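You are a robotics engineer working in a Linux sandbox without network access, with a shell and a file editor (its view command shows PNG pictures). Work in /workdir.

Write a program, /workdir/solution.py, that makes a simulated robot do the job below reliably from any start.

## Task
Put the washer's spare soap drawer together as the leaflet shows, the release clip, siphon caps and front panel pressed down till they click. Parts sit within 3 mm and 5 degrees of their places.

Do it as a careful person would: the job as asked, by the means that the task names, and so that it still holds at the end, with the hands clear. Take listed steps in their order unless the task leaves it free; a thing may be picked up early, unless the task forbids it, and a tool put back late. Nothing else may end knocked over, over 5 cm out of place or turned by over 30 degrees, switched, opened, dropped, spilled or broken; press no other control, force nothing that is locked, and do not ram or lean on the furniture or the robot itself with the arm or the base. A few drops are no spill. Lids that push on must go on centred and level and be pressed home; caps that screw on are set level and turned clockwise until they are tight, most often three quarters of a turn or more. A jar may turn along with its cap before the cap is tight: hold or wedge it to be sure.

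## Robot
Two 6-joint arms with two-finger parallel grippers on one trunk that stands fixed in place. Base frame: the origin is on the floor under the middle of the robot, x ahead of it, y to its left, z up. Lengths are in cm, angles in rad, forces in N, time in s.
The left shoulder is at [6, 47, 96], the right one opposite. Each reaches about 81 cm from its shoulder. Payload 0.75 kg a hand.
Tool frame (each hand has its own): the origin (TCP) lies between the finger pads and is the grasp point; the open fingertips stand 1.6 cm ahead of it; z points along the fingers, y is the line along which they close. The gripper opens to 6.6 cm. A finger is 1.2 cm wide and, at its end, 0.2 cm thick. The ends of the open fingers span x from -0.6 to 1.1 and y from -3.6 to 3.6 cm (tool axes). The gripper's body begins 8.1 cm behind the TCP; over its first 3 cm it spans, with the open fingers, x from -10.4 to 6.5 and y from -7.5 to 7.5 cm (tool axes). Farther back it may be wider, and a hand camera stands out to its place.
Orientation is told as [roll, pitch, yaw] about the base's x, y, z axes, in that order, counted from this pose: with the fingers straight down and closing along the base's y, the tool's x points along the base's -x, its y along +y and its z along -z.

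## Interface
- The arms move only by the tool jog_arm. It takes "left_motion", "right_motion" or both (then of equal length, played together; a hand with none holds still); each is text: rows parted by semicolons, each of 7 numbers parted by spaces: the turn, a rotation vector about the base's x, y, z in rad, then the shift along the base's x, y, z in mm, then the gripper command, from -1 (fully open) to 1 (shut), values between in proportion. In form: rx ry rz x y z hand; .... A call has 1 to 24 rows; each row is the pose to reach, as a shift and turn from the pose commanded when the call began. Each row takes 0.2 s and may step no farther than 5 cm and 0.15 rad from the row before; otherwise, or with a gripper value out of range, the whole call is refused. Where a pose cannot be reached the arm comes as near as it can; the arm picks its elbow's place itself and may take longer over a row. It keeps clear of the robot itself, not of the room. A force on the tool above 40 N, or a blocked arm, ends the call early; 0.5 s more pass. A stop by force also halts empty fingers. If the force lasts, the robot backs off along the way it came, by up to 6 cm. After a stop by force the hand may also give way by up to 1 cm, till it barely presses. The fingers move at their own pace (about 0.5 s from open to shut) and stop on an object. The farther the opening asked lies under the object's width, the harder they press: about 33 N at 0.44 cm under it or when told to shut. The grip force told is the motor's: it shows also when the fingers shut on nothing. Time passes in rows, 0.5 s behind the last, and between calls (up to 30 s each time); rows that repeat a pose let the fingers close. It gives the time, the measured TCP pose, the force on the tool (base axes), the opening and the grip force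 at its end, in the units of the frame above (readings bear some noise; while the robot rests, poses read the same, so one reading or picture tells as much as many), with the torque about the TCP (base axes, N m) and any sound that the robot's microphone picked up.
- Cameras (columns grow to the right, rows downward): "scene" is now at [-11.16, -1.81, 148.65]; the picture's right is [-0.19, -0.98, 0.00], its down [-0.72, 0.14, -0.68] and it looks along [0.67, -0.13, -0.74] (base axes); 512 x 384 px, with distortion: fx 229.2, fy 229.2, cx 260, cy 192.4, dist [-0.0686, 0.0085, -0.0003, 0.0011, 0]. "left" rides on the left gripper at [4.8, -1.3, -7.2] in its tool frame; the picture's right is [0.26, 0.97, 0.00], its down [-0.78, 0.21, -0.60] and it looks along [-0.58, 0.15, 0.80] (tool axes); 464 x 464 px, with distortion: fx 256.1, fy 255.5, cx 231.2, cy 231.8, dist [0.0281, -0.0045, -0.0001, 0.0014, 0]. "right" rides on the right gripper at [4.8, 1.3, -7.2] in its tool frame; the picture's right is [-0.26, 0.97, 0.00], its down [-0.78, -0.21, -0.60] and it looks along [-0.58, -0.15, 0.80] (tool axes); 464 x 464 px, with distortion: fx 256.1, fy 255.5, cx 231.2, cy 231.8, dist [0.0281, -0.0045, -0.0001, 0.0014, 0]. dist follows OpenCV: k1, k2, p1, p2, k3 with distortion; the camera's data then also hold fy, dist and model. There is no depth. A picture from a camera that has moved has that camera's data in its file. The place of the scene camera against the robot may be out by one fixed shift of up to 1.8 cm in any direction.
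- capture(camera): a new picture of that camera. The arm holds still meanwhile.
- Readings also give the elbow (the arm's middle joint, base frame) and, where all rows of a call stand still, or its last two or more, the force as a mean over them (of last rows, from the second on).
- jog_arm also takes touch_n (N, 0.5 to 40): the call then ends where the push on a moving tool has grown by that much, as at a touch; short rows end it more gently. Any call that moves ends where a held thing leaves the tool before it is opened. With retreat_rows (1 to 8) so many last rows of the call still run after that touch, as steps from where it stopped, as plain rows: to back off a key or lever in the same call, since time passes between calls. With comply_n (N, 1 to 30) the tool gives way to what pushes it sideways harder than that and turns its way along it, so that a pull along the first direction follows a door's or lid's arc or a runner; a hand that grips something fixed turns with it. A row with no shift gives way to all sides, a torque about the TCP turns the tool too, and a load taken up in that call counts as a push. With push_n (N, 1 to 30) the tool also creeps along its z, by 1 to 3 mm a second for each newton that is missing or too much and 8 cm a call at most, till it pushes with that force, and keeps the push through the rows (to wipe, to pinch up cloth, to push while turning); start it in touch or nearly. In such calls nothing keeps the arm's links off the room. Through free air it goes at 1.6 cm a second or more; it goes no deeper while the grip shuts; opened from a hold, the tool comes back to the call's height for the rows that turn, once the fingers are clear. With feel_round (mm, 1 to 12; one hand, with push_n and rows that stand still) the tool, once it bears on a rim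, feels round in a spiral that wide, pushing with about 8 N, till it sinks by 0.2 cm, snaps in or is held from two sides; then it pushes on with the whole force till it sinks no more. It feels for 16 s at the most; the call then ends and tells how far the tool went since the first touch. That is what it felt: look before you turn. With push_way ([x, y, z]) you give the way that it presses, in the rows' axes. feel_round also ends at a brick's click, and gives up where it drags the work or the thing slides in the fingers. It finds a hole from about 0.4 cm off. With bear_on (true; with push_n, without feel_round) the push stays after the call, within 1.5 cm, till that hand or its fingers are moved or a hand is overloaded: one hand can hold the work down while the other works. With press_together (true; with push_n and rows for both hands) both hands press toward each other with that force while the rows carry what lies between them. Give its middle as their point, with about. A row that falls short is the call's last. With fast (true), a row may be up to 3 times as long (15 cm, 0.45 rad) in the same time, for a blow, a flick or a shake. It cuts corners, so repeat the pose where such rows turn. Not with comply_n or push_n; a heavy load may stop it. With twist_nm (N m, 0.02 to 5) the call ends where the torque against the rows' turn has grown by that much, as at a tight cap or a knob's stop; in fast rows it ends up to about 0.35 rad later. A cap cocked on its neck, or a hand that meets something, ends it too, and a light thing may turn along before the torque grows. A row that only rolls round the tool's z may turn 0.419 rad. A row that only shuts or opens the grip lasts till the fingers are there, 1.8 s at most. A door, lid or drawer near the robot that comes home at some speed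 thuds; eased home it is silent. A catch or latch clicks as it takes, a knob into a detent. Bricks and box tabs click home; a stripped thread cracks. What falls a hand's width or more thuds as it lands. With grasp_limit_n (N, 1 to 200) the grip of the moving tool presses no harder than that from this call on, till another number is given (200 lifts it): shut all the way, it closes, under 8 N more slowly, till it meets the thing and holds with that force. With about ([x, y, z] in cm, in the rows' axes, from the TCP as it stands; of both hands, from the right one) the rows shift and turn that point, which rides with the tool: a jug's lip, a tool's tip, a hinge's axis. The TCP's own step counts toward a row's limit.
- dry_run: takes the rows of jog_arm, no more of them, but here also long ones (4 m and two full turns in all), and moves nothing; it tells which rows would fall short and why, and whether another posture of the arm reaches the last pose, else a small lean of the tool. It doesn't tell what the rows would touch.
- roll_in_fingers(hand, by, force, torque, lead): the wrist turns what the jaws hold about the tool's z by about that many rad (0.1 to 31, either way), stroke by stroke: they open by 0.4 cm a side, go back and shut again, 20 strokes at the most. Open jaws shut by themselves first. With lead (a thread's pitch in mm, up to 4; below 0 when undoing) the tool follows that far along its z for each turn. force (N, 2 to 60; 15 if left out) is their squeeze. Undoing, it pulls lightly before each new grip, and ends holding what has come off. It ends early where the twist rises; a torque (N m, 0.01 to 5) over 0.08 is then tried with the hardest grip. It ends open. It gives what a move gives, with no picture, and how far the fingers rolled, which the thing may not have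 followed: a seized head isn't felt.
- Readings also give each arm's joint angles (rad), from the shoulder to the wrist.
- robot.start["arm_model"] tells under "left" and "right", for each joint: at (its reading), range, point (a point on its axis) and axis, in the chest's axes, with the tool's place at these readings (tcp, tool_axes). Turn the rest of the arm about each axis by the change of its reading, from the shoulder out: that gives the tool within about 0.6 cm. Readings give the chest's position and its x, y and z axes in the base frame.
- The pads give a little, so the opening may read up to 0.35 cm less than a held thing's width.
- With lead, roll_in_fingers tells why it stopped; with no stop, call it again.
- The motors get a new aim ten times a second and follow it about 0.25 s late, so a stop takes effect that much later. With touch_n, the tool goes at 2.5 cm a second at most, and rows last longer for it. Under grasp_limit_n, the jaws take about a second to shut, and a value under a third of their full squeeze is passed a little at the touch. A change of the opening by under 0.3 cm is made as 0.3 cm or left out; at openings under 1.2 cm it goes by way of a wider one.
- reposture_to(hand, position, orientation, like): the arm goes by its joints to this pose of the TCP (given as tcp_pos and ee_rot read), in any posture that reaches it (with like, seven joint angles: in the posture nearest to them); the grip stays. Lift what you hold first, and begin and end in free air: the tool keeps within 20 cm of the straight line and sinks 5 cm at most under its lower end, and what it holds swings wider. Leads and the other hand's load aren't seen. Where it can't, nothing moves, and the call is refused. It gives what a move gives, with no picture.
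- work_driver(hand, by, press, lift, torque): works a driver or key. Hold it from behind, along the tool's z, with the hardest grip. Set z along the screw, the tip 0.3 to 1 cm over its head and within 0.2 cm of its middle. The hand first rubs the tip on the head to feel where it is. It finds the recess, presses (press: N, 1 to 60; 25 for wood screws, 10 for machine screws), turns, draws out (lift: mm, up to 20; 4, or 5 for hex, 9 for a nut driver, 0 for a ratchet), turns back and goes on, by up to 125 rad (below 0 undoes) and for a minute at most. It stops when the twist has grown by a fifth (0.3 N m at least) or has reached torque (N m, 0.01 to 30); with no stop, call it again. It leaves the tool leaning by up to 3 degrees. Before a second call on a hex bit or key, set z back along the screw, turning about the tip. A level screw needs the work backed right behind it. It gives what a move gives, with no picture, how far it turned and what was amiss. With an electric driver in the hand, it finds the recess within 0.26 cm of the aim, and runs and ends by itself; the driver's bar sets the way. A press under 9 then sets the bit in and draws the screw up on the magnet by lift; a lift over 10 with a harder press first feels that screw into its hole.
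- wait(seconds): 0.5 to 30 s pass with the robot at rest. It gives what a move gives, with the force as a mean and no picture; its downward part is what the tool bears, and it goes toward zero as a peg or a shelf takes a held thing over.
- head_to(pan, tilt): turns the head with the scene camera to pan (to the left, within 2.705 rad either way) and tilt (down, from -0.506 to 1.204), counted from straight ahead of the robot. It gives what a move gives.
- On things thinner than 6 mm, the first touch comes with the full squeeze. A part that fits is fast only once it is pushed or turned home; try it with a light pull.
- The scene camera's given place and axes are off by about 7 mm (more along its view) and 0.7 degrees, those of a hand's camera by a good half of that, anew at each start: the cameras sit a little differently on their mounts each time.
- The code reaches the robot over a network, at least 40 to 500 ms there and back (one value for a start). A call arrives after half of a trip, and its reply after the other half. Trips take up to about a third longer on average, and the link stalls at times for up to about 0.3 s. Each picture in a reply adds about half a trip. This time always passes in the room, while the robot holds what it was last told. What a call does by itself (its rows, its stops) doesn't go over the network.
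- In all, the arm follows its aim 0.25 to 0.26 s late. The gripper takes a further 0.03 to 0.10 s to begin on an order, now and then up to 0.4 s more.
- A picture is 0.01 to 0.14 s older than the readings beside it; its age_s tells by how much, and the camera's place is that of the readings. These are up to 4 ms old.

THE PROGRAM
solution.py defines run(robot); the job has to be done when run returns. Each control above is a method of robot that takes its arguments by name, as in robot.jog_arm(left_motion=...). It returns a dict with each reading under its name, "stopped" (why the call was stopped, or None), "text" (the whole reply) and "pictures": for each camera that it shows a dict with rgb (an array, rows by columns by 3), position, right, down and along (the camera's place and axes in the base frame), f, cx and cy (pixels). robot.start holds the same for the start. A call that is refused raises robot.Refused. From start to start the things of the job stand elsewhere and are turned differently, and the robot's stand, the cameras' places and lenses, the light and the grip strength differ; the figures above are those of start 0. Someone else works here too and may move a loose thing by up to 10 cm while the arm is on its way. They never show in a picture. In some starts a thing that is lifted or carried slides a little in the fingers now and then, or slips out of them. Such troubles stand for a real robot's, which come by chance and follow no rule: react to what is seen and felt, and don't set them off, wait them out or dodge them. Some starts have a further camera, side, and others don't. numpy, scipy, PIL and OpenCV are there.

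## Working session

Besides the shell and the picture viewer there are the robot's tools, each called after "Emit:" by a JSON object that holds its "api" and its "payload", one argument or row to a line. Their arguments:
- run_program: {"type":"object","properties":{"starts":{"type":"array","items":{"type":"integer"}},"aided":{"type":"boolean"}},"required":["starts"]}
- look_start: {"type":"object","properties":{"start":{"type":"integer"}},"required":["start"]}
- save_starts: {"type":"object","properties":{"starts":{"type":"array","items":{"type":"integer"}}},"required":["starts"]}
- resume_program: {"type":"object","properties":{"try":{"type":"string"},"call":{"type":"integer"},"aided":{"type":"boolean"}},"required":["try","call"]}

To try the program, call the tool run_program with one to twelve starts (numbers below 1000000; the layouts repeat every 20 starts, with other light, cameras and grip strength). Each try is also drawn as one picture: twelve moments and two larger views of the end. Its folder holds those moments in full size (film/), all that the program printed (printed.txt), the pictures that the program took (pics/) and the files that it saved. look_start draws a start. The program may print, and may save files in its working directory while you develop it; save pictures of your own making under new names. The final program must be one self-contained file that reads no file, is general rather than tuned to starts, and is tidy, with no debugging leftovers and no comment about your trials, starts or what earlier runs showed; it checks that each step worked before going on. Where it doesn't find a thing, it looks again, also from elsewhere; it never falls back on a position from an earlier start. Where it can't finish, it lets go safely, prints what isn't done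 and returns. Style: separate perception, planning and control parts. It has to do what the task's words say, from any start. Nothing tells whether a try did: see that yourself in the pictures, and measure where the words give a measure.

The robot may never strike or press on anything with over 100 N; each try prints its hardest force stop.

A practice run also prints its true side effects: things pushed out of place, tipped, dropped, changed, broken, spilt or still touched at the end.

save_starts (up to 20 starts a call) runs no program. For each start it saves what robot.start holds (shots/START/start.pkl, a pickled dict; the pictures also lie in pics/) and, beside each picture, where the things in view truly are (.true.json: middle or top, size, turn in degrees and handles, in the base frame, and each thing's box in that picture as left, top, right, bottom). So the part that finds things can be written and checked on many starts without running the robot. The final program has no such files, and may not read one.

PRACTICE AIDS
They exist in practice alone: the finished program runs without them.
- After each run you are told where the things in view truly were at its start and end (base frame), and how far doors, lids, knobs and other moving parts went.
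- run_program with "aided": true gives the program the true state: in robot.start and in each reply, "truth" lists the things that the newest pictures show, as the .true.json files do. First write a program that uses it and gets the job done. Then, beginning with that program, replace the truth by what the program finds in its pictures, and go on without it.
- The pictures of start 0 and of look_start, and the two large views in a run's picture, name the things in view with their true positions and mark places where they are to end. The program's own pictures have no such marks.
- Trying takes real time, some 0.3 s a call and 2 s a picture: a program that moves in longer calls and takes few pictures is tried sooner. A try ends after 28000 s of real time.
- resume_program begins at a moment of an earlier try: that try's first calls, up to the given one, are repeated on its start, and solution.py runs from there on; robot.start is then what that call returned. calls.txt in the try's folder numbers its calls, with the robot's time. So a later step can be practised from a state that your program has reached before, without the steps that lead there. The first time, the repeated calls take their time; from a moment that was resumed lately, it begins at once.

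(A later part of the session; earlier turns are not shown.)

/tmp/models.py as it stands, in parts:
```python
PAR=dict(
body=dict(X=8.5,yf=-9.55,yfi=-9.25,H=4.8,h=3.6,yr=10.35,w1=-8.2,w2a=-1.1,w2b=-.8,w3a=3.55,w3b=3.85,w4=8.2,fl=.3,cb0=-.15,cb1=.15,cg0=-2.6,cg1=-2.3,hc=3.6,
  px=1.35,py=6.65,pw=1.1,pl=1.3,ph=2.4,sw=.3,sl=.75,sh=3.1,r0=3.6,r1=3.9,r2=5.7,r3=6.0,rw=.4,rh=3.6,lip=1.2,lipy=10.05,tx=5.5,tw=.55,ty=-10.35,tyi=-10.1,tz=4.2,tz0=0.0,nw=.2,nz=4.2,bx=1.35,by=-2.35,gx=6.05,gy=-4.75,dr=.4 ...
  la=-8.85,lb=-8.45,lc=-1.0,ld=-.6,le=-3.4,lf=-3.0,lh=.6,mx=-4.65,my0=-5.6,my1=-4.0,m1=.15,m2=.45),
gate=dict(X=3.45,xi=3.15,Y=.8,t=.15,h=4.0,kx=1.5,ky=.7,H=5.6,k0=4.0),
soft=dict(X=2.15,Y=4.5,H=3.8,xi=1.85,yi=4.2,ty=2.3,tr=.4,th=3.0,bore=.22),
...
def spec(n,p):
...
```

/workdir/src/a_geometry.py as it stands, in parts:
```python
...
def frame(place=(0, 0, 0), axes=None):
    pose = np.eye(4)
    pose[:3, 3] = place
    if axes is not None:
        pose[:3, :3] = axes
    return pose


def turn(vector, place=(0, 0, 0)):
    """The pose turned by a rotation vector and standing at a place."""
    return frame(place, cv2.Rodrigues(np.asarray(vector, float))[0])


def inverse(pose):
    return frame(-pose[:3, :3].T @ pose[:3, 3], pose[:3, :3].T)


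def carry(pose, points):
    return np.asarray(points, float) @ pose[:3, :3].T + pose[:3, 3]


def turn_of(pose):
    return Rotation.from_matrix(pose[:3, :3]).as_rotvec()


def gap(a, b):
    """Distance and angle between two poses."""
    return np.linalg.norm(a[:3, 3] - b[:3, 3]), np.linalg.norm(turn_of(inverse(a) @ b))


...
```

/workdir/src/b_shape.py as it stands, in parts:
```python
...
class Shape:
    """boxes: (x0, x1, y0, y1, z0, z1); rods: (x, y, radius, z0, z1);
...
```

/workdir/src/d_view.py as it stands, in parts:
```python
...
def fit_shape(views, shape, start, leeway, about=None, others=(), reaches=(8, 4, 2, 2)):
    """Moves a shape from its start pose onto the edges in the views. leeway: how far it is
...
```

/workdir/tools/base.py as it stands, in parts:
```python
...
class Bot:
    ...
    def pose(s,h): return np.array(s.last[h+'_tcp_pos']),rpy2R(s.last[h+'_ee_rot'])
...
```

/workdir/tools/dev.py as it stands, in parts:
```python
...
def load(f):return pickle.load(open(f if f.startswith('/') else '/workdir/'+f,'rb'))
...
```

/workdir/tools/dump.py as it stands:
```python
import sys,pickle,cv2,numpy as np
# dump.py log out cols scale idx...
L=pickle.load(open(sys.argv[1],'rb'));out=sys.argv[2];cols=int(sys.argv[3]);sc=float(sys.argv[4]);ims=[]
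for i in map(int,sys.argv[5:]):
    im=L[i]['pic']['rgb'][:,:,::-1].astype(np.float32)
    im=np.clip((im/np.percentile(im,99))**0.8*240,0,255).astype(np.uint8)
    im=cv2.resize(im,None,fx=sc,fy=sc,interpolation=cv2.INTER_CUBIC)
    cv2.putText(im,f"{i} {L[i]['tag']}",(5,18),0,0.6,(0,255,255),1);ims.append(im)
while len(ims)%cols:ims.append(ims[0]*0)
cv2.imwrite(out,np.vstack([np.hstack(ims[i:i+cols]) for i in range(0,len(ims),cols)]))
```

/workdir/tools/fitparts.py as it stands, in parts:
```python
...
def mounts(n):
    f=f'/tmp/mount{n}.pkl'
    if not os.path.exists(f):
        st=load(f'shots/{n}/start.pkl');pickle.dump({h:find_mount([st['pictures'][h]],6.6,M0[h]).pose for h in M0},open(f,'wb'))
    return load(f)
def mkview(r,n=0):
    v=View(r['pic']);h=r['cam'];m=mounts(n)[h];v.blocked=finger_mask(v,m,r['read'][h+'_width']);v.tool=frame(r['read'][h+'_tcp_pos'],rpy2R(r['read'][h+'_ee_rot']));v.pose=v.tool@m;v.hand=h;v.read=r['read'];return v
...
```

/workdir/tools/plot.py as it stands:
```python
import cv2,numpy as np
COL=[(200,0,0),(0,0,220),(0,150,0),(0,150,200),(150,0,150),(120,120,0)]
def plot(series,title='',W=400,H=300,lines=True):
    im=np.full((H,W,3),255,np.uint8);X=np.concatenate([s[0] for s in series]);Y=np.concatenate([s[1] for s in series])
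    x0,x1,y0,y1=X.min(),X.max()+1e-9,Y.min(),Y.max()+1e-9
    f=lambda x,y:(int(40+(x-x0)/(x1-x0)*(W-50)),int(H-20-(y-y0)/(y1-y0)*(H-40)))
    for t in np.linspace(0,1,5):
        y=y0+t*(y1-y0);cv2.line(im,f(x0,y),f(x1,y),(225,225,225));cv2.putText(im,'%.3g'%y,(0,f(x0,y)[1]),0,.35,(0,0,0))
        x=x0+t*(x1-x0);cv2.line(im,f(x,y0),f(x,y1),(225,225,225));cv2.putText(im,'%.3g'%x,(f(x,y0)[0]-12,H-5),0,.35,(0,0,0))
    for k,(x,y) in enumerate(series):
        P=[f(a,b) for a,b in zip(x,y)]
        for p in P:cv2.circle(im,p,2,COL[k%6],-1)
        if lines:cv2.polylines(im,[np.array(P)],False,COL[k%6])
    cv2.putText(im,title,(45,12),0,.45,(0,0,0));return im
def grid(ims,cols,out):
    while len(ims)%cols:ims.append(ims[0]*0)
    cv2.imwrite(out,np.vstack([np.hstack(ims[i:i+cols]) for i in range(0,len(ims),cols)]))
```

```bash
cd /workdir && cat > src/f_arm.py <<'E'


# ======================================================================================
# The arms' kinematics. Angles: waist, shoulder, elbow, forearm roll, wrist pitch, wrist roll
# ======================================================================================

SIDES = ("left", "right")
SHOULDER = {"left": np.array([6.0, 47, 96]), "right": np.array([6.0, -47, 96])}
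UPPER_ARM, FOREARM, HAND = np.array([5.955, 0, 30]), 30.0, 19.97
JOINT_AXES = np.array([Z, Y, Y, Z, Y, Z])
JOINT_STEPS = np.array([0 * Z, 0 * Z, UPPER_ARM, FOREARM * Z, 0 * Z, 0 * Z])
FINGERS_DOWN = np.diag([-1.0, 1, -1])


def joint_frames(side, angles):
    """The frame of each joint, and last that of the tool."""
    frames = [frame(SHOULDER[side])]
    for axis, step, angle in zip(JOINT_AXES, JOINT_STEPS, angles):
        frames.append(frames[-1] @ turn(axis * angle, step))
    return np.array(frames[1:] + [frames[-1] @ frame(HAND * Z)])


def tool_pose(side, angles):
    return joint_frames(side, angles)[-1]


def jacobian(frames, point):
    """Turn of the tool and shift of a point that rides on it, per radian of each joint."""
    axes = np.einsum("nij,nj->ni", frames[:6, :3, :3], JOINT_AXES)
    return np.c_[axes, np.cross(axes, point - frames[:6, :3, 3])].T


def joint_angles(side, poses):
    """Angles, elbow up and wrist bent down, for one or many tool poses; NaN out of reach."""
    axes = poses[..., :3, :3]
    x, y, z = np.moveaxis(poses[..., :3, 3] - HAND * axes[..., 2] - SHOULDER[side], -1, 0)
    upper, crook = np.linalg.norm(UPPER_ARM), np.arctan2(UPPER_ARM[0], UPPER_ARM[2])
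    cosine = (x * x + y * y + z * z - upper ** 2 - FOREARM ** 2) / (2 * upper * FOREARM)
    bend = np.arccos(np.where(np.abs(cosine) <= 1, cosine, np.nan))
    waist = np.arctan2(y, x)
    lean = np.arctan2(np.hypot(x, y), z) - np.arctan2(FOREARM * np.sin(bend), upper + FOREARM * np.cos(bend))
    out = np.stack([np.cos(waist), np.sin(waist), 0 * x], axis=-1)
    cos, sin = np.cos(lean + bend)[..., None], np.sin(lean + bend)[..., None]
    wrist = np.stack([cos * out - sin * Z, np.cross(Z, out), sin * out + cos * Z], axis=-2) @ axes
    return np.stack([waist, lean - crook, bend + crook, np.arctan2(wrist[..., 1, 2], wrist[..., 0, 2]),
                     np.arccos(np.clip(wrist[..., 2, 2], -1, 1)),
                     np.arctan2(wrist[..., 2, 1], -wrist[..., 2, 0])], axis=-1)


def read_angles(side, reply):
    mirror = -1 if side == "left" else 1
    return np.delete(reply[side + "_joint angles"], 2) * (mirror, 1, 1, mirror, 1, mirror)


def read_pose(side, reply):
    axes = Rotation.from_euler("xyz", reply[side + "_ee_rot"]).as_matrix() @ FINGERS_DOWN
    return frame(reply[side + "_tcp_pos"], axes)
E
cat > /tmp/t.py <<'E'
exec(open('/workdir/tools/dev.py').read())
np.set_printoptions(precision=4)
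L=load('runs/005_start0/log.pkl')
for r in L[::4]:
    for h in SIDES:
        q=read_angles(h,r['read']);T=read_pose(h,r['read']);print(h,q,joint_angles(h,T)-q,carry(inverse(T),tool_pose(h,q)[:3,3]))
print(L[0]['read'])
R=load('runs/007_start0/ramp.pkl');print(type(R),len(R),R[0])
E
python3 /tmp/t.py; tail -30 solution.py; python3 tools/dump.py runs/006_start0/log.pkl v/a.png 4 1.0 10 11 12 13
```

```text
left [-0.684  0.955  0.906 -0.569  1.525 -0.864] [ 0.0004 -0.0008  0.0004  0.0014  0.001  -0.0015] [ 0.0084 -0.0372  0.0391]
right [ 0.468 -0.276  2.061  0.002  1.358  0.466] [-0.001  -0.0002  0.0015 -0.0011 -0.001   0.0008] [ 0.0032  0.0527 -0.0404]
left [-0.445  0.768  1.593 -1.799  0.702 -0.871] [ 0.0003 -0.0002  0.0008  0.0012 -0.0007 -0.0026] [0.0474 0.0002 0.0139]
right [ 0.466 -0.281  2.063  0.003  1.358  0.466] [-0.0007  0.0007  0.0016 -0.0003 -0.0021  0.0007] [ 0.0133  0.0194 -0.0657]
left [-0.45   0.628  1.414 -0.059  1.084  0.887] [-0.0004 -0.0002 -0.0005  0.0007  0.0002 -0.001 ] [ 0.015  -0.0062  0.021 ]
right [ 0.466 -0.283  2.063  0.003  1.356  0.466] [-0.001  -0.0002  0.0015  0.0006  0.0002  0.0002] [-0.0348  0.0336 -0.0393]
left [-0.716  0.258  2.    -0.164  0.796 -2.553] [ 0.0002 -0.0004 -0.0007  0.0019 -0.0007 -0.0013] [-0.0249  0.0491  0.0289]
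right [ 0.466 -0.283  2.063  0.003  1.356  0.466] [ 0.      0.0002  0.0009  0.0002 -0.0004  0.0013] [-0.0149  0.0035 -0.0294]
left [-0.48  -0.262  2.066 -0.     1.346 -0.476] [ 0.0002 -0.0006  0.0015  0.0013 -0.0008 -0.0001] [-0.0101 -0.0385 -0.0267]
right [0.627 0.778 1.306 0.482 1.497 0.475] [-0.0002 -0.0003  0.0014  0.0007 -0.0017  0.0012] [ 0.009  0.006 -0.023]
left [-0.48  -0.265  2.068  0.002  1.346 -0.475] [ 0.0008 -0.0013  0.0012  0.0002 -0.0028 -0.0007] [ 0.0292 -0.0144  0.0007]
right [ 0.808  0.609  1.51   0.026  0.995 -1.03 ] [ 0.0003  0.0001  0.0002  0.0019 -0.0011 -0.0004] [ 0.0461 -0.0101 -0.0094]
left [-0.478 -0.267  2.068  0.002  1.346 -0.475] [-0.0007 -0.001   0.0013 -0.0002 -0.0026 -0.0011] [ 0.0011  0.0269 -0.0131]
right [0.407 0.82  1.297 0.784 0.717 1.093] [ 0.0004 -0.001   0.0007 -0.0012 -0.0018  0.0014] [-0.0094 -0.0243  0.0208]
{'stopped': None, 'text': "time_s: 16.7\nleft_tcp_pos: [40.1, 5.39, 83.54]\nleft_ee_rot: [-0.174, 0.587, 0.227]\nleft_ft_force: [-10.0, 8.8, 1.4]\nleft_ft_torque: [0.18, 0.06, -0.11]\nleft_width: 6.6\nleft_grasp_force: 0.1\nleft_joint angles: [0.684, 0.955, 0.0, 0.906, 0.569, 1.525, 0.864]\nleft_elbow: [27.69, 29.4, 108.49]\nright_tcp_pos: [29.94, -34.91, 100.1]\nright_ee_rot: [0.0, 0.002, 0.0]\nright_ft_force: [4.1, 2.3, 0.4]\nright_ft_torque: [-0.1, 0.07, -0.02]\nright_width: 6.6\nright_grasp_force: 0.1\nright_joint angles: [0.468, -0.276, 0.0, 2.061, 0.002, 1.358, 0.466]\nright_elbow: [3.78, -48.11, 126.51]\nleft joints allow a turn about the tool's z of: [3.84, -2.094]\nchest position: [-0.01, 0.01, 95.99]\nchest axes: [[1.0, 0.0, 0.0], [0.0, 1.0, 0.0], [0.0, 0.0, 1.0]]\nhead pan, tilt: [-0.187, 0.826]", 'time_s': 16.7, 'left_tcp_pos': [40.1, 5.39, 83.54], 'left_ee_rot': [-0.174, 0.587, 0.227], 'left_ft_force': [-10.0,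 8.8, 1.4], 'left_ft_torque': [0.18, 0.06, -0.11], 'left_width': 6.6, 'left_grasp_force': 0.1, 'left_joint angles': [0.684, 0.955, 0.0, 0.906, 0.569, 1.525, 0.864], 'left_elbow': [27.69, 29.4, 108.49], 'right_tcp_pos': [29.94, -34.91, 100.1], 'right_ee_rot': [0.0, 0.002, 0.0], 'right_ft_force': [4.1, 2.3, 0.4], 'right_ft_torque': [-0.1, 0.07, -0.02], 'right_width': 6.6, 'right_grasp_force': 0.1, 'right_joint angles': [0.468, -0.276, 0.0, 2.061, 0.002, 1.358, 0.466], 'right_elbow': [3.78, -48.11, 126.51], "left joints allow a turn about the tool's z of": [3.84, -2.094], 'chest position': [-0.01, 0.01, 95.99], 'chest axes': [[1.0, 0.0, 0.0], [0.0, 1.0, 0.0], [0.0, 0.0, 1.0]], 'head pan, tilt': [-0.187, 0.826]}
<class 'list'> 241 (array([ 0.8091,  0.6503,  0.    ,  1.2006, -0.2719,  0.9098,  0.6352]), {'time_s': 6.0, 'left_tcp_pos': [49.57, 7.34, 88.95], 'left_ee_rot': [0.005, -0.422, -0.295], 'left_ft_force': [-7.7, 7.4, 0.9], 'left_mean force': [-6.89, 7.31, 0.98], 'left_ft_torque': [0.05, 0.19, 0.09], 'left_width': 6.6, 'left_grasp_force': 0.1, 'left_joint angles': [0.808, 0.658, 0.0, 1.215, -0.262, 0.915, 0.635], 'left_elbow': [21.92, 30.3, 116.1], "left joints allow a turn about the tool's z of": [3.665, -2.443]})
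    P=[(a+np.array([0,0,lift*abs(np.sin(np.pi*i/n))]),c) for i,(a,c) in enumerate(P)]
    for j in range(0,n,24):
        a0,c0=P[j]
        rows=[' '.join('%.4f'%v for v in [*Rot.from_matrix(c@c0.T).as_rotvec(),*((a-a0)*10),b.grip[h]]) for a,c in P[j+1:j+25]]
        try:o=b.call('jog_arm',**{h+'_motion':'; '.join(rows)})
        except b.r.Refused as e:print(e);return
        if o['stopped']:print('STOP',o['stopped']);return
def run(robot):
    np.set_printoptions(precision=2,suppress=True)
    b=Bot(robot);b.kin={h:Kin(robot.start['arm_model'][h]) for h in SH};h='left';k=b.kin[h]
    move(b,'right',HOME['right'],rpy2R([0,0,0]))
    print(robot.dry_run(left_motion='0 0 0 900 0 0 -1'))
    p=np.array([50,7,90.]);R=toolR(-.3,0.45,0);qc=aik(h,p,R)
    o=b.call('reposture_to',hand=h,position=list(p),orientation=list(R2rpy(R)),like=list(qc));print(o['text'])
    data=[]
    def go(Q):
        nonlocal qc
        a0,c0,_=k.fk(qc);rows=[]
        for q in Q:
            a,c,_=k.fk(q);rows.append(' '.join('%.5f'%v for v in [*Rot.from_matrix(c@c0.T).as_rotvec(),*((a-a0)*10),-1]))
        o=b.call('jog_arm',left_motion='; '.join(rows));qc=Q[-1].copy()
        data.append((qc,{a:o[a] for a in o if a.startswith('left') or a=='time_s'}))
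    q0=qc.copy();go([q0])
    ramp=np.r_[np.arange(3,45,3),np.arange(45,-45,-3),np.arange(-45,1,3)]*1e-3
    for j in(0,1,3,5):
        for v in ramp:
            q=q0.copy();q[j]+=v
            if j==0:q[4]+=v;q[6]+=v
            go([q])
    pickle.dump(data,open('ramp.pkl','wb'))
```

View /workdir/v/a.png

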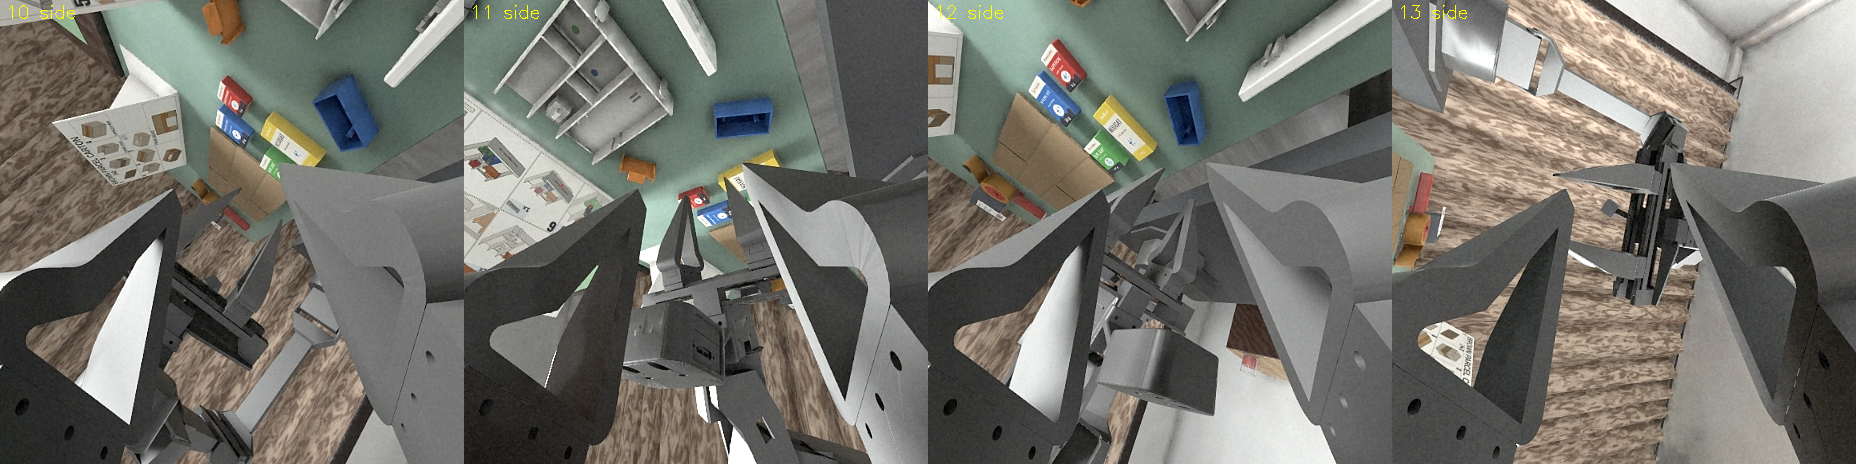

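```bash
cd /workdir && cat > tools/xb.py <<'E'

import pickle,time
np.set_printoptions(precision=2,suppress=True,linewidth=200)
CAMP={'left':np.array([4.8,-1.3,-7.2]),'right':np.array([4.8,1.3,-7.2])}
CAMR={'left':np.array([[0.2563,0.9666,0],[-0.7752,0.2056,-0.5973],[-0.5774,0.1531,0.8020]]).T,'right':np.array([[-0.2563,0.9666,0],[-0.7752,-0.2056,-0.5973],[-0.5774,-0.1531,0.8020]]).T}
M0={h:frame(CAMP[h],Rotation.from_matrix(CAMR[h]).as_matrix()) for h in CAMP}
def look_pose(h,T,d,az,el,roll):
    z=np.array([np.cos(az)*np.cos(el),np.sin(az)*np.cos(el),-np.sin(el)]);x=np.array([-np.sin(az),np.cos(az),0])
    return frame(np.array(T)-d*z,np.array([x,np.cross(z,x),z]).T)@turn(Z*roll)@inverse(M0[h])
def okq(q):return np.isfinite(q).all() and q[2]>.55 and -.9<q[1]<1.15 and .25<q[4]<2.05 and abs(q[5])<2.85 and abs(q[3])<2.3 and q[2]<2.6
HP=np.array([[x,y,1.75] for x in(-.6,1.1) for y in(-3.6,3.6)]+[[x,y,z] for x in(-10.4,6.5) for y in(-7.5,7.5) for z in(-8.1,-12)])
def safe(T,z=83):
    P=carry(T,HP);return P[:,2].min()>z and (P[:,0]-.4*(P[:,2]-74)).max()<62
class XB:
    def __init__(s,robot):
        s.r=robot;s.last=robot.start;s.grip={h:-1. for h in SIDES};s.log=[];s.aim={h:s.q(h) for h in SIDES}
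    def q(s,h):return joint_angles(h,read_pose(h,s.last))
    def home(s,h):
        T=frame((28,33*(1 if h=='left' else -1),102),FINGERS_DOWN);s.put(h,joint_angles(h,T))
    def put(s,h,q):
        T=tool_pose(h,q);m=-1 if h=='left' else 1
        s.last=s.r.reposture_to(hand=h,position=list(T[:3,3]),orientation=list(Rotation.from_matrix(T[:3,:3]@FINGERS_DOWN).as_euler('xyz')),like=list(np.insert(q*(m,1,1,m,1,m),2,0)));s.aim[h]=q.copy()
    def rows(s,h,Q,**k):
        for j in range(0,len(Q),24):
            A=tool_pose(h,s.aim[h]);rows=[]
            for q in Q[j:j+24]:
                B=tool_pose(h,q);rows.append(' '.join('%.5f'%v for v in[*turn_of(B@inverse(A)),*(10*(B-A)[:3,3]),s.grip[h]]))
            s.last=o=s.r.jog_arm(**{h+'_motion':'; '.join(rows)},**k);s.aim[h]=q.copy()
            if o['stopped']:print('STOP',o['stopped']);return o
        return o
    def path(s,h,q,q0=None):
        q0=s.aim[h] if q0 is None else q0;n=int(max(2,np.ceil(np.abs(q-q0).sum()/.13),np.ceil(gap(tool_pose(h,q),tool_pose(h,q0))[0]/2.5)))
        return [q0+(q-q0)*i/n for i in range(1,n+1)]
    def go(s,h,q,**k):return s.rows(h,s.path(h,q),**k)
    def snap(s,cam,tag):
        o=s.r.capture(camera=cam)
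        s.log.append({'tag':tag,'cam':cam,'pic':o['pictures'][cam],'aim':s.aim[cam].copy(),'read':{k:v for k,v in s.last.items() if k not in('pictures','truth','arm_model')},'truth':o.get('truth')})
    def save(s):pickle.dump(s.log,open('log.pkl','wb'))
    def truth(s,name):return [t for t in s.r.start['truth']['things'] if name in t['name']] if isinstance(s.r.start['truth'],dict) else [t for t in s.r.start['truth'] if name in t['name']]
E
cat > tools/x1.py <<'E'
def run(robot):
    b=XB(robot);rng=np.random.default_rng(1);c=np.array(b.truth('body')[0]['centre'])
    for h in SIDES:b.home(h)
    for h in SIDES:
        n=0
        while n<26:
            best=None
            T=look_pose(h,c+rng.normal(size=3)*(3,3,0),rng.uniform(16,32),rng.uniform(-np.pi,np.pi),rng.uniform(.5,1.5),rng.uniform(-np.pi,np.pi));q=joint_angles(h,T)
            if not okq(q) or not safe(T,84) or T[1,3]*(1 if h=='left' else -1)<-8 or T[2,2]>-.2:continue
            if not all(safe(tool_pose(h,x),83) for x in b.path(h,q)):continue
            if n and np.abs(q-b.aim[h]).max()>2.2:continue
            b.go(h,q);b.snap(h,'body');n+=1
        b.home(h)
    b.save()
E
cat src/a_geometry.py src/f_arm.py tools/xb.py tools/x1.py > solution.py
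```

```text
(no output)
```

Emit:
{"api": "run_program", "payload": {
  "starts": [0,5,12],
  "aided": true
}}

```text
start 0: the program ran to its end; ended at 336 s after 132 calls; force stops 0; side effects: none; picture: runs/008_start0/film.png
truly, at the start (base frame, cm): soap drawer body middle [48.7, 5.2, 76.4], turned -88.0 degrees; softener insert middle [30.8, 21.6, 75.9], turned 63.0 degrees; bleach insert middle [36.9, -14.0, 75.9], turned 108.0 degrees; liquid detergent gate middle [53.0, 20.1, 76.8], turned 124.0 degrees; siphon cap middle [39.1, -6.9, 76.4], turned -20.0 degrees; siphon cap middle [52.9, -10.0, 74.9], turned 0.0 degrees; release clip middle [58.7, -15.0, 75.1], turned -35.0 degrees; drawer front panel middle [30.5, 1.1, 77.6], turned -89.0 degrees; almond nougat box middle [35.0, 35.0, 75.3], turned -88.0 degrees; saffron tin middle [49.5, 35.5, 75.2], turned -95.0 degrees; olive soap box middle [34.0, 43.8, 75.7], turned -88.0 degrees; sewing kit tin middle [48.0, 44.0, 75.2], turned -92.0 degrees; soap drawer leaflet middle [76.0, 7.3, 87.3], turned -92.0 degrees
truly, at the end (base frame, cm): soap drawer body middle [53.4, 0.3, 76.4], turned -88.0 degrees; softener insert middle [30.8, 21.6, 75.9], turned 63.0 degrees; bleach insert middle [36.9, -14.0, 75.9], turned 108.0 degrees; liquid detergent gate middle [53.0, 20.1, 76.8], turned 124.0 degrees; siphon cap middle [39.1, -6.9, 76.4], turned -20.0 degrees; siphon cap middle [52.9, -10.0, 74.9], turned 0.0 degrees; release clip middle [58.7, -15.0, 75.1], turned -35.0 degrees; drawer front panel middle [30.5, 1.1, 77.6], turned -89.0 degrees; almond nougat box middle [35.0, 35.0, 75.3], turned -88.0 degrees; olive soap box middle [34.0, 43.8, 75.7], turned -88.0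 degrees; saffron tin middle [49.5, 35.5, 75.2], turned -95.0 degrees; sewing kit tin middle [48.0, 44.0, 75.2], turned -92.0 degrees; brown parcel carton back bottom flap middle [31.6, 62.5, 75.2], turned to 0.0 degrees (shut 90.0, open 0.0); brown parcel carton back wall middle [41.0, 62.5, 75.2], turned to 178.0 degrees (shut 90.0, open 0.0)
truly, parts that move: brown parcel carton right bottom flap turns from 90 (shut) to 0 (open) degrees: -0 at the start, -0 to -0 on the way, -0 at the end; brown parcel carton back bottom flap turns from 90 (shut) to 0 (open) degrees: 0 at the start, 0 to 0 on the way, 0 at the end; brown parcel carton back wall turns from 90 (shut) to 0 (open) degrees: 178 at the start, 178 to 178 on the way, 178 at the end; brown parcel carton right top flap turns from 90 (shut) to 0 (open) degrees: -0 at the start, -0 to -0 on the way, -0 at the end; brown parcel carton back top flap turns from 90 (shut) to 0 (open) degrees: 0 at the start, 0 to 0 on the way, 0 at the end; brown parcel carton right wall turns from 90 (shut) to 0 (open) degrees: 2 at the start, 2 to 2 on the way, 2 at the end

start 5: the program ran to its end; ended at 302 s after 133 calls; force stops 0; side effects: none; picture: runs/008_start5/film.png
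truly, at the start (base frame, cm): soap drawer body middle [51.7, 6.7, 76.4], turned -89.0 degrees; softener insert middle [36.5, 20.2, 75.9], turned 92.0 degrees; bleach insert middle [33.8, -13.3, 75.9], turned 4.0 degrees; liquid detergent gate middle [57.2, 24.5, 76.8], turned 113.0 degrees; siphon cap middle [34.5, -4.7, 76.4], turned -28.0 degrees; siphon cap middle [56.3, -14.2, 76.4], turned -3.0 degrees; release clip middle [50.6, -8.1, 75.1], turned -102.0 degrees; drawer front panel middle [38.4, 2.4, 77.6], turned -90.0 degrees; almond nougat box middle [35.0, 35.0, 75.3], turned -88.0 degrees; saffron tin middle [49.5, 35.5, 75.2], turned -95.0 degrees; olive soap box middle [34.0, 43.8, 75.7], turned -88.0 degrees; sewing kit tin middle [48.0, 44.0, 75.2], turned -92.0 degrees
truly, at the end (base frame, cm): soap drawer body middle [51.7, 6.7, 76.4], turned -89.0 degrees; softener insert middle [36.5, 20.2, 75.9], turned 92.0 degrees; bleach insert middle [33.8, -13.3, 75.9], turned 4.0 degrees; liquid detergent gate middle [57.2, 24.5, 76.8], turned 113.0 degrees; siphon cap middle [34.5, -4.7, 76.4], turned -28.0 degrees; siphon cap middle [56.3, -14.2, 76.4], turned -3.0 degrees; release clip middle [50.6, -8.1, 75.1], turned -102.0 degrees; drawer front panel middle [38.4, 2.4, 77.6], turned -90.0 degrees; almond nougat box middle [35.0, 35.0, 75.3], turned -88.0 degrees; olive soap box middle [34.0, 43.8, 75.7], turned -88.0 degrees; saffron tin middle [49.5, 35.5, 75.2], turned -95.0 degrees; sewing kit tin middle [48.0, 44.0, 75.2], turned -92.0 degrees; brown parcel carton right bottom flap middle [32.0, 59.0, 74.5], turned to -0.0 degrees (shut 90.0, open 0.0); brown parcel carton back bottom flap middle [31.6, 62.5, 75.2], turned to 0.0 degrees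 (shut 90.0, open 0.0); brown parcel carton back wall middle [41.0, 62.5, 75.2], turned to 178.0 degrees (shut 90.0, open 0.0)
truly, parts that move: brown parcel carton right wall turns from 90 (shut) to 0 (open) degrees: 2 at the start, 2 to 2 on the way, 2 at the end; brown parcel carton back bottom flap turns from 90 (shut) to 0 (open) degrees: 0 at the start, 0 to 0 on the way, 0 at the end; brown parcel carton back wall turns from 90 (shut) to 0 (open) degrees: 178 at the start, 178 to 178 on the way, 178 at the end; brown parcel carton back top flap turns from 90 (shut) to 0 (open) degrees: 0 at the start, 0 to 0 on the way, 0 at the end; brown parcel carton right top flap turns from 90 (shut) to 0 (open) degrees: -0 at the start, -0 to -0 on the way, -0 at the end; brown parcel carton right bottom flap turns from 90 (shut) to 0 (open) degrees: -0 at the start, -0 to -0 on the way, -0 at the end

start 12: the program ran to its end; ended at 314 s after 128 calls; force stops 0; side effects: none; picture: runs/008_start12/film.png
truly, at the start (base frame, cm): soap drawer body middle [50.6, 11.7, 76.4], turned -89.0 degrees; softener insert middle [32.9, 29.2, 75.9], turned -12.0 degrees; bleach insert middle [33.0, -7.0, 75.9], turned 110.0 degrees; liquid detergent gate middle [49.7, 28.1, 76.8], turned -107.0 degrees; siphon cap middle [43.9, -6.4, 74.9], turned 47.0 degrees; siphon cap middle [50.1, -7.3, 76.4], turned 10.0 degrees; release clip middle [60.2, -6.3, 75.1], turned -155.0 degrees; drawer front panel middle [34.5, 7.7, 77.6], turned -79.0 degrees; almond nougat box middle [35.0, 40.0, 75.3], turned -88.0 degrees; saffron tin middle [49.5, 40.5, 75.2], turned -95.0 degrees; olive soap box middle [34.0, 48.8, 75.7], turned -88.0 degrees
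truly, at the end (base frame, cm): soap drawer body middle [50.6, 11.7, 76.4], turned -89.0 degrees; softener insert middle [32.9, 29.2, 75.9], turned -12.0 degrees; bleach insert middle [33.0, -7.0, 75.9], turned 110.0 degrees; liquid detergent gate middle [49.7, 28.1, 76.8], turned -107.0 degrees; siphon cap middle [43.9, -6.4, 74.9], turned 47.0 degrees; siphon cap middle [50.1, -7.3, 76.4], turned 10.0 degrees; release clip middle [60.2, -6.3, 75.1], turned -155.0 degrees; drawer front panel middle [34.5, 7.7, 77.6], turned -79.0 degrees; almond nougat box middle [35.0, 40.0, 75.3], turned -88.0 degrees; olive soap box middle [34.0, 48.8, 75.7], turned -88.0 degrees; saffron tin middle [49.5, 40.5, 75.2], turned -95.0 degrees; sewing kit tin middle [48.0, 49.0, 75.2], turned -92.0 degrees; brown parcel carton right bottom flap middle [32.0, 64.0, 74.5], turned to -0.0 degrees (shut 90.0, open 0.0); brown parcel carton right wall middle [41.0, 64.0, 74.5], turned to 2.0 degrees (shut 90.0, open 0.0); brown parcel carton back bottom flap middle [31.6, 67.5, 75.2], turned to 0.0 degrees (shut 90.0, open 0.0)
truly, parts that move: brown parcel carton right bottom flap turns from 90 (shut) to 0 (open) degrees: -0 at the start, -0 to -0 on the way, -0 at the end; brown parcel carton right wall turns from 90 (shut) to 0 (open) degrees: 2 at the start, 2 to 2 on the way, 2 at the end; brown parcel carton back bottom flap turns from 90 (shut) to 0 (open) degrees: 0 at the start, 0 to 0 on the way, 0 at the end; brown parcel carton back wall turns from 90 (shut) to 0 (open) degrees: 178 at the start, 178 to 178 on the way, 178 at the end
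```

```bash
cd /workdir && cat > /tmp/fitb.py <<'E'
exec(open('/workdir/tools/fitparts.py').read())
PAR['body'].update(H=4.8,h=3.6,fl=.4,hc=3.6,ph=2.6,sh=3.4,r0=2.4,r1=2.65,r2=4.4,r3=4.65,rh=3.5,lip=1.2,lh=1.0,tz=4.8,yr=10.4)
sh=Shape(**spec('body',PAR['body']));rng=np.random.default_rng(0);out={}
for n in(0,5,12):
    L=load(f'runs/008_start{n}/log.pkl');items=[];last={}
    for i,r in enumerate(L):
        v=mkview(r,n);tr=r['truth'];tr=tr['things'] if isinstance(tr,dict) else tr;t=[t for t in tr if 'body' in t['name']][0]
        T0=turn(Z*np.radians(t['yaw']),[*t['centre'][:2],74]);best=Fit(T0)
        base=last.get(v.hand,np.eye(4))
        for k in range(40):
            D=base@turn(rng.normal(size=3)*.025*(k>0),rng.normal(size=3)*.3*(k>0));S=v.pose@D@inverse(v.pose)@T0
            f=fit_shape([v],sh,S,[.05]*3+[1.]*3,v.pose,reaches=(14,8,4,2))
            if f.count>best.count:best=f
            if best.share>.5:break
        best=fit_shape([v],sh,best.pose,[.1]*3+[2.]*3,reaches=(3,2,2))
        items.append([v,best.pose,T0,best.share,best.count]);print(n,i,k,round(best.share,2),int(best.count),t['centre'][:2],end=' | ')
    out[n]=items;print()
pickle.dump({n:[(it[0].hand,it[0].tool,it[0].pose,*it[1:]) for it in I] for n,I in out.items()},open('/tmp/cal.pkl','wb'))
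E
time python3 /tmp/fitb.py
```

```text
0 0 0 0.84 1098 [48.7, 5.2] | 0 1 0 0.73 1015 [48.7, 5.2] | 0 2 0 0.8 955 [48.7, 5.2] | 0 3 0 0.8 848 [48.7, 5.2] | 0 4 0 0.8 882 [48.7, 5.2] | 0 5 0 0.8 889 [48.7, 5.2] | 0 6 0 0.75 926 [48.7, 5.2] | 0 7 0 0.81 1075 [48.7, 5.2] | 0 8 0 0.77 1097 [48.7, 5.2] | 0 9 0 0.8 1084 [48.7, 5.2] | 0 10 0 0.74 749 [48.7, 5.2] | 0 11 1 0.77 1056 [48.7, 5.2] | 0 12 0 0.78 991 [48.7, 5.2] | 0 13 0 0.81 1028 [48.7, 5.2] | 0 14 0 0.77 970 [48.7, 5.2] | 0 15 0 0.72 1024 [48.7, 5.2] | 0 16 0 0.79 950 [48.7, 5.2] | 0 17 1 0.79 916 [48.7, 5.2] | 0 18 0 0.8 816 [48.7, 5.2] | 0 19 0 0.76 1061 [48.7, 5.2] | 0 20 0 0.67 1001 [48.7, 5.2] | 0 21 0 0.75 808 [48.7, 5.2] | 0 22 0 0.73 835 [48.7, 5.2] | 0 23 1 0.78 1061 [48.7, 5.2] | 0 24 0 0.77 955 [48.7, 5.2] | 0 25 0 0.74 624 [53.4, 0.3] | 0 26 0 0.81 1005 [53.4, 0.3] | 0 27 0 0.77 1019 [53.4, 0.3] | 0 28 0 0.83 1071 [53.4, 0.3] | 0 29 2 0.77 891 [53.4, 0.3] | 0 30 0 0.81 995 [53.4, 0.3] | 0 31 0 0.79 778 [53.4, 0.3] | 0 32 0 0.83 1065 [53.4, 0.3] | 0 33 0 0.74 636 [53.4, 0.3] | 0 34 0 0.72 906 [53.4, 0.3] | 0 35 0 0.79 1132 [53.4, 0.3] | 0 36 7 0.78 994 [53.4, 0.3] | 0 37 0 0.81 1250 [53.4, 0.3] | 0 38 3 0.71 827 [53.4, 0.3] | 0 39 0 0.77 1051 [53.4, 0.3] | 0 40 0 0.85 1249 [53.4, 0.3] | 0 41 0 0.75 1088 [53.4, 0.3] | 0 42 0 0.81 868 [53.4, 0.3] | 0 43 0 0.78 718 [53.4, 0.3] | 0 44 0 0.85 807 [53.4, 0.3] | 0 45 0 0.82 789 [53.4, 0.3] | 0 46 0 0.77 614 [53.4, 0.3] | 0 47 0 0.84 1006 [53.4, 0.3] | 0 48 4 0.71 731 [53.4, 0.3] | 0 49 0 0.81 622 [53.4, 0.3] | 0 50 0 0.82 602 [53.4, 0.3] | 0 51 0 0.78 868 [53.4, 0.3] | 
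5 0 0 0.79 1009 [51.7, 6.7] | 5 1 0 0.8 907 [51.7, 6.7] | 5 2 0 0.77 911 [51.7, 6.7] | 5 3 0 0.79 909 [51.7, 6.7] | 5 4 0 0.8 837 [51.7, 6.7] | 5 5 0 0.81 863 [51.7, 6.7] | 5 6 0 0.81 898 [51.7, 6.7] | 5 7 0 0.76 897 [51.7, 6.7] | 5 8 0 0.78 948 [51.7, 6.7] | 5 9 0 0.81 1149 [51.7, 6.7] | 5 10 0 0.78 871 [51.7, 6.7] | 5 11 0 0.81 1176 [51.7, 6.7] | 5 12 0 0.78 994 [51.7, 6.7] | 5 13 0 0.81 1043 [51.7, 6.7] | 5 14 0 0.77 971 [51.7, 6.7] | 5 15 0 0.75 1179 [51.7, 6.7] | 5 16 0 0.81 934 [51.7, 6.7] | 5 17 0 0.76 848 [51.7, 6.7] | 5 18 0 0.78 780 [51.7, 6.7] | 5 19 0 0.81 1124 [51.7, 6.7] | 5 20 0 0.69 910 [51.7, 6.7] | 5 21 0 0.82 831 [51.7, 6.7] | 5 22 0 0.66 785 [51.7, 6.7] | 5 23 0 0.79 1038 [51.7, 6.7] | 5 24 0 0.8 1000 [51.7, 6.7] | 5 25 0 0.81 773 [51.7, 6.7] | 5 26 2 0.76 977 [51.7, 6.7] | 5 27 0 0.8 1131 [51.7, 6.7] | 5 28 0 0.8 1024 [51.7, 6.7] | 5 29 0 0.75 910 [51.7, 6.7] | 5 30 0 0.82 1040 [51.7, 6.7] | 5 31 0 0.81 994 [51.7, 6.7] | 5 32 0 0.71 904 [51.7, 6.7] | 5 33 0 0.77 1105 [51.7, 6.7] | 5 34 2 0.81 1255 [51.7, 6.7] | 5 35 0 0.76 1146 [51.7, 6.7] | 5 36 39 0.43 599 [51.7, 6.7] | 5 37 0 0.82 1147 [51.7, 6.7] | 5 38 14 0.7 1007 [51.7, 6.7] | 5 39 10 0.78 1064 [51.7, 6.7] | 5 40 2 0.71 896 [51.7, 6.7] | 5 41 4 0.59 709 [51.7, 6.7] | 5 42 0 0.81 1055 [51.7, 6.7] | 5 43 0 0.82 859 [51.7, 6.7] | 5 44 7 0.74 1006 [51.7, 6.7] | 5 45 0 0.8 908 [51.7, 6.7] | 5 46 0 0.81 945 [51.7, 6.7] | 5 47 0 0.81 913 [51.7, 6.7] | 5 48 1 0.8 988 [51.7, 6.7] | 5 49 0 0.78 1038 [51.7, 6.7] | 5 50 1 0.77 774 [51.7, 6.7] | 5 51 0 0.8 1133 [51.7, 6.7] | 
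12 0 0 0.82 1029 [50.6, 11.7] | 12 1 0 0.78 973 [50.6, 11.7] | 12 2 0 0.83 868 [50.6, 11.7] | 12 3 0 0.77 936 [50.6, 11.7] | 12 4 0 0.78 1041 [50.6, 11.7] | 12 5 0 0.78 1083 [50.6, 11.7] | 12 6 0 0.78 1068 [50.6, 11.7] | 12 7 0 0.76 792 [50.6, 11.7] | 12 8 0 0.79 977 [50.6, 11.7] | 12 9 0 0.81 1034 [50.6, 11.7] | 12 10 0 0.72 1098 [50.6, 11.7] | 12 11 0 0.77 1113 [50.6, 11.7] | 12 12 0 0.66 920 [50.6, 11.7] | 12 13 0 0.82 998 [50.6, 11.7] | 12 14 0 0.81 1008 [50.6, 11.7] | 12 15 0 0.81 994 [50.6, 11.7] | 12 16 0 0.77 1096 [50.6, 11.7] | 12 17 0 0.79 918 [50.6, 11.7] | 12 18 0 0.79 969 [50.6, 11.7] | 12 19 0 0.75 883 [50.6, 11.7] | 12 20 0 0.73 867 [50.6, 11.7] | 12 21 0 0.8 907 [50.6, 11.7] | 12 22 0 0.78 1078 [50.6, 11.7] | 12 23 0 0.77 926 [50.6, 11.7] | 12 24 0 0.79 1121 [50.6, 11.7] | 12 25 0 0.78 713 [50.6, 11.7] | 12 26 0 0.84 1099 [50.6, 11.7] | 12 27 0 0.73 924 [50.6, 11.7] | 12 28 0 0.81 1167 [50.6, 11.7] | 12 29 0 0.81 1194 [50.6, 11.7] | 12 30 0 0.7 935 [50.6, 11.7] | 12 31 0 0.72 845 [50.6, 11.7] | 12 32 0 0.68 779 [50.6, 11.7] | 12 33 0 0.81 1052 [50.6, 11.7] | 12 34 0 0.79 982 [50.6, 11.7] | 12 35 0 0.8 1019 [50.6, 11.7] | 12 36 0 0.82 1095 [50.6, 11.7] | 12 37 0 0.7 1020 [50.6, 11.7] | 12 38 0 0.8 1007 [50.6, 11.7] | 12 39 0 0.82 1218 [50.6, 11.7] | 12 40 0 0.81 1111 [50.6, 11.7] | 12 41 0 0.82 1183 [50.6, 11.7] | 12 42 0 0.79 1025 [50.6, 11.7] | 12 43 0 0.73 819 [50.6, 11.7] | 12 44 0 0.84 1232 [50.6, 11.7] | 12 45 0 0.82 846 [50.6, 11.7] | 12 46 0 0.82 816 [50.6, 11.7] | 12 47 0 0.84 1038 [50.6, 11.7] | 12 48 0 0.84 1007 [50.6, 11.7] | 12 49 0 0.82 979 [50.6, 11.7] | 12 50 0 0.84 1170 [50.6, 11.7] | 12 51 0 0.73 751 [50.6, 11.7] | 
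real	0m30.388s
user	0m29.084s
sys	0m1.285s
```

```bash
cd /workdir && cat > /tmp/cal.py <<'E'
exec(open('/workdir/tools/fitparts.py').read())
from scipy.optimize import least_squares
C=load('/tmp/cal.pkl')
# mass points: (frame index, local position, kg)
MASS=[(1,(1.7,0,20.7),.80),(2,(0,0,10.6),.32),(3,(0,0,5.1),.41),(4,(0,0,4.7),.115),(5,(-1.,0,4.),.75)]
def loads(F):
    tau=np.zeros(6);ax=np.einsum("nij,nj->ni",F[:6,:3,:3],JOINT_AXES)
    for k,p,m in MASS:
        P=carry(F[k],p);tau[:k+1]+=np.cross(ax[:k+1],P-F[:k+1,:3,3])[:,2]*-9.81*m/100
    return tau
ims=[]
for n in C:
  for h in SIDES:
    D=[];Q=[];Tq=[]
    for hand,tool,vp,T,T0,sh,cnt in C[n]:
        if hand!=h or sh<.64:continue
        true=T0@inverse(T)@vp@inverse(mounts(n)[h]);q=joint_angles(h,tool);D.append(joint_angles(h,true)-q);Q.append(q);Tq.append(loads(joint_frames(h,q)))
    D=np.array(D);Q=np.array(Q);Tq=np.array(Tq);print(n,h,'mean',D.mean(0)*1e3,'sd',D.std(0)*1e3)
    for j in range(6):
        im=np.full((200,300,3),255,np.uint8);x=Tq[:,j] if j else Q[:,0];y=D[:,j]*1e3
        for a,b in zip(x,y):cv2.circle(im,(int(10+280*(a-x.min())/np.ptp(x)),int(100-(b-y.mean())*2)),2,(0,0,0),-1)
        cv2.putText(im,f'{n}{h[0]} j{j} x {x.min():.2f}..{x.max():.2f} m{y.mean():.0f}',(3,12),0,.45,(255,0,0),1);cv2.rectangle(im,(0,0),(299,199),(150,)*3);ims.append(im)
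cv2.imwrite('v/a.png',np.vstack([np.hstack(ims[i:i+6]) for i in range(0,len(ims),6)]))
E
python3 /tmp/cal.py
```

```text
0 left mean [-27.48   3.51  -7.27  61.72  -5.25  -9.28] sd [ 2.14  8.42 14.3   9.59 12.96 10.96]
0 right mean [-19.23  12.24 -32.76  22.65  49.02  39.81] sd [ 2.5  11.57 20.54  9.62 17.52 16.59]
5 left mean [ -2.21  -5.21   8.1   -2.43 -14.25 -29.17] sd [2.48 5.2  9.81 7.8  9.39 8.91]
5 right mean [ 11.09 -22.51  39.32  -2.49 -56.88 -55.15] sd [ 2.19  8.54 16.58 10.   11.88 12.83]
12 left mean [ -0.45  -1.95  -2.97 -11.13  -0.48  -7.51] sd [ 2.38  5.64 10.06  8.27  6.17  8.81]
12 right mean [  1.65  -5.92   7.76 -10.13 -11.02   4.87] sd [1.83 3.45 8.27 6.78 6.22 7.88]
```

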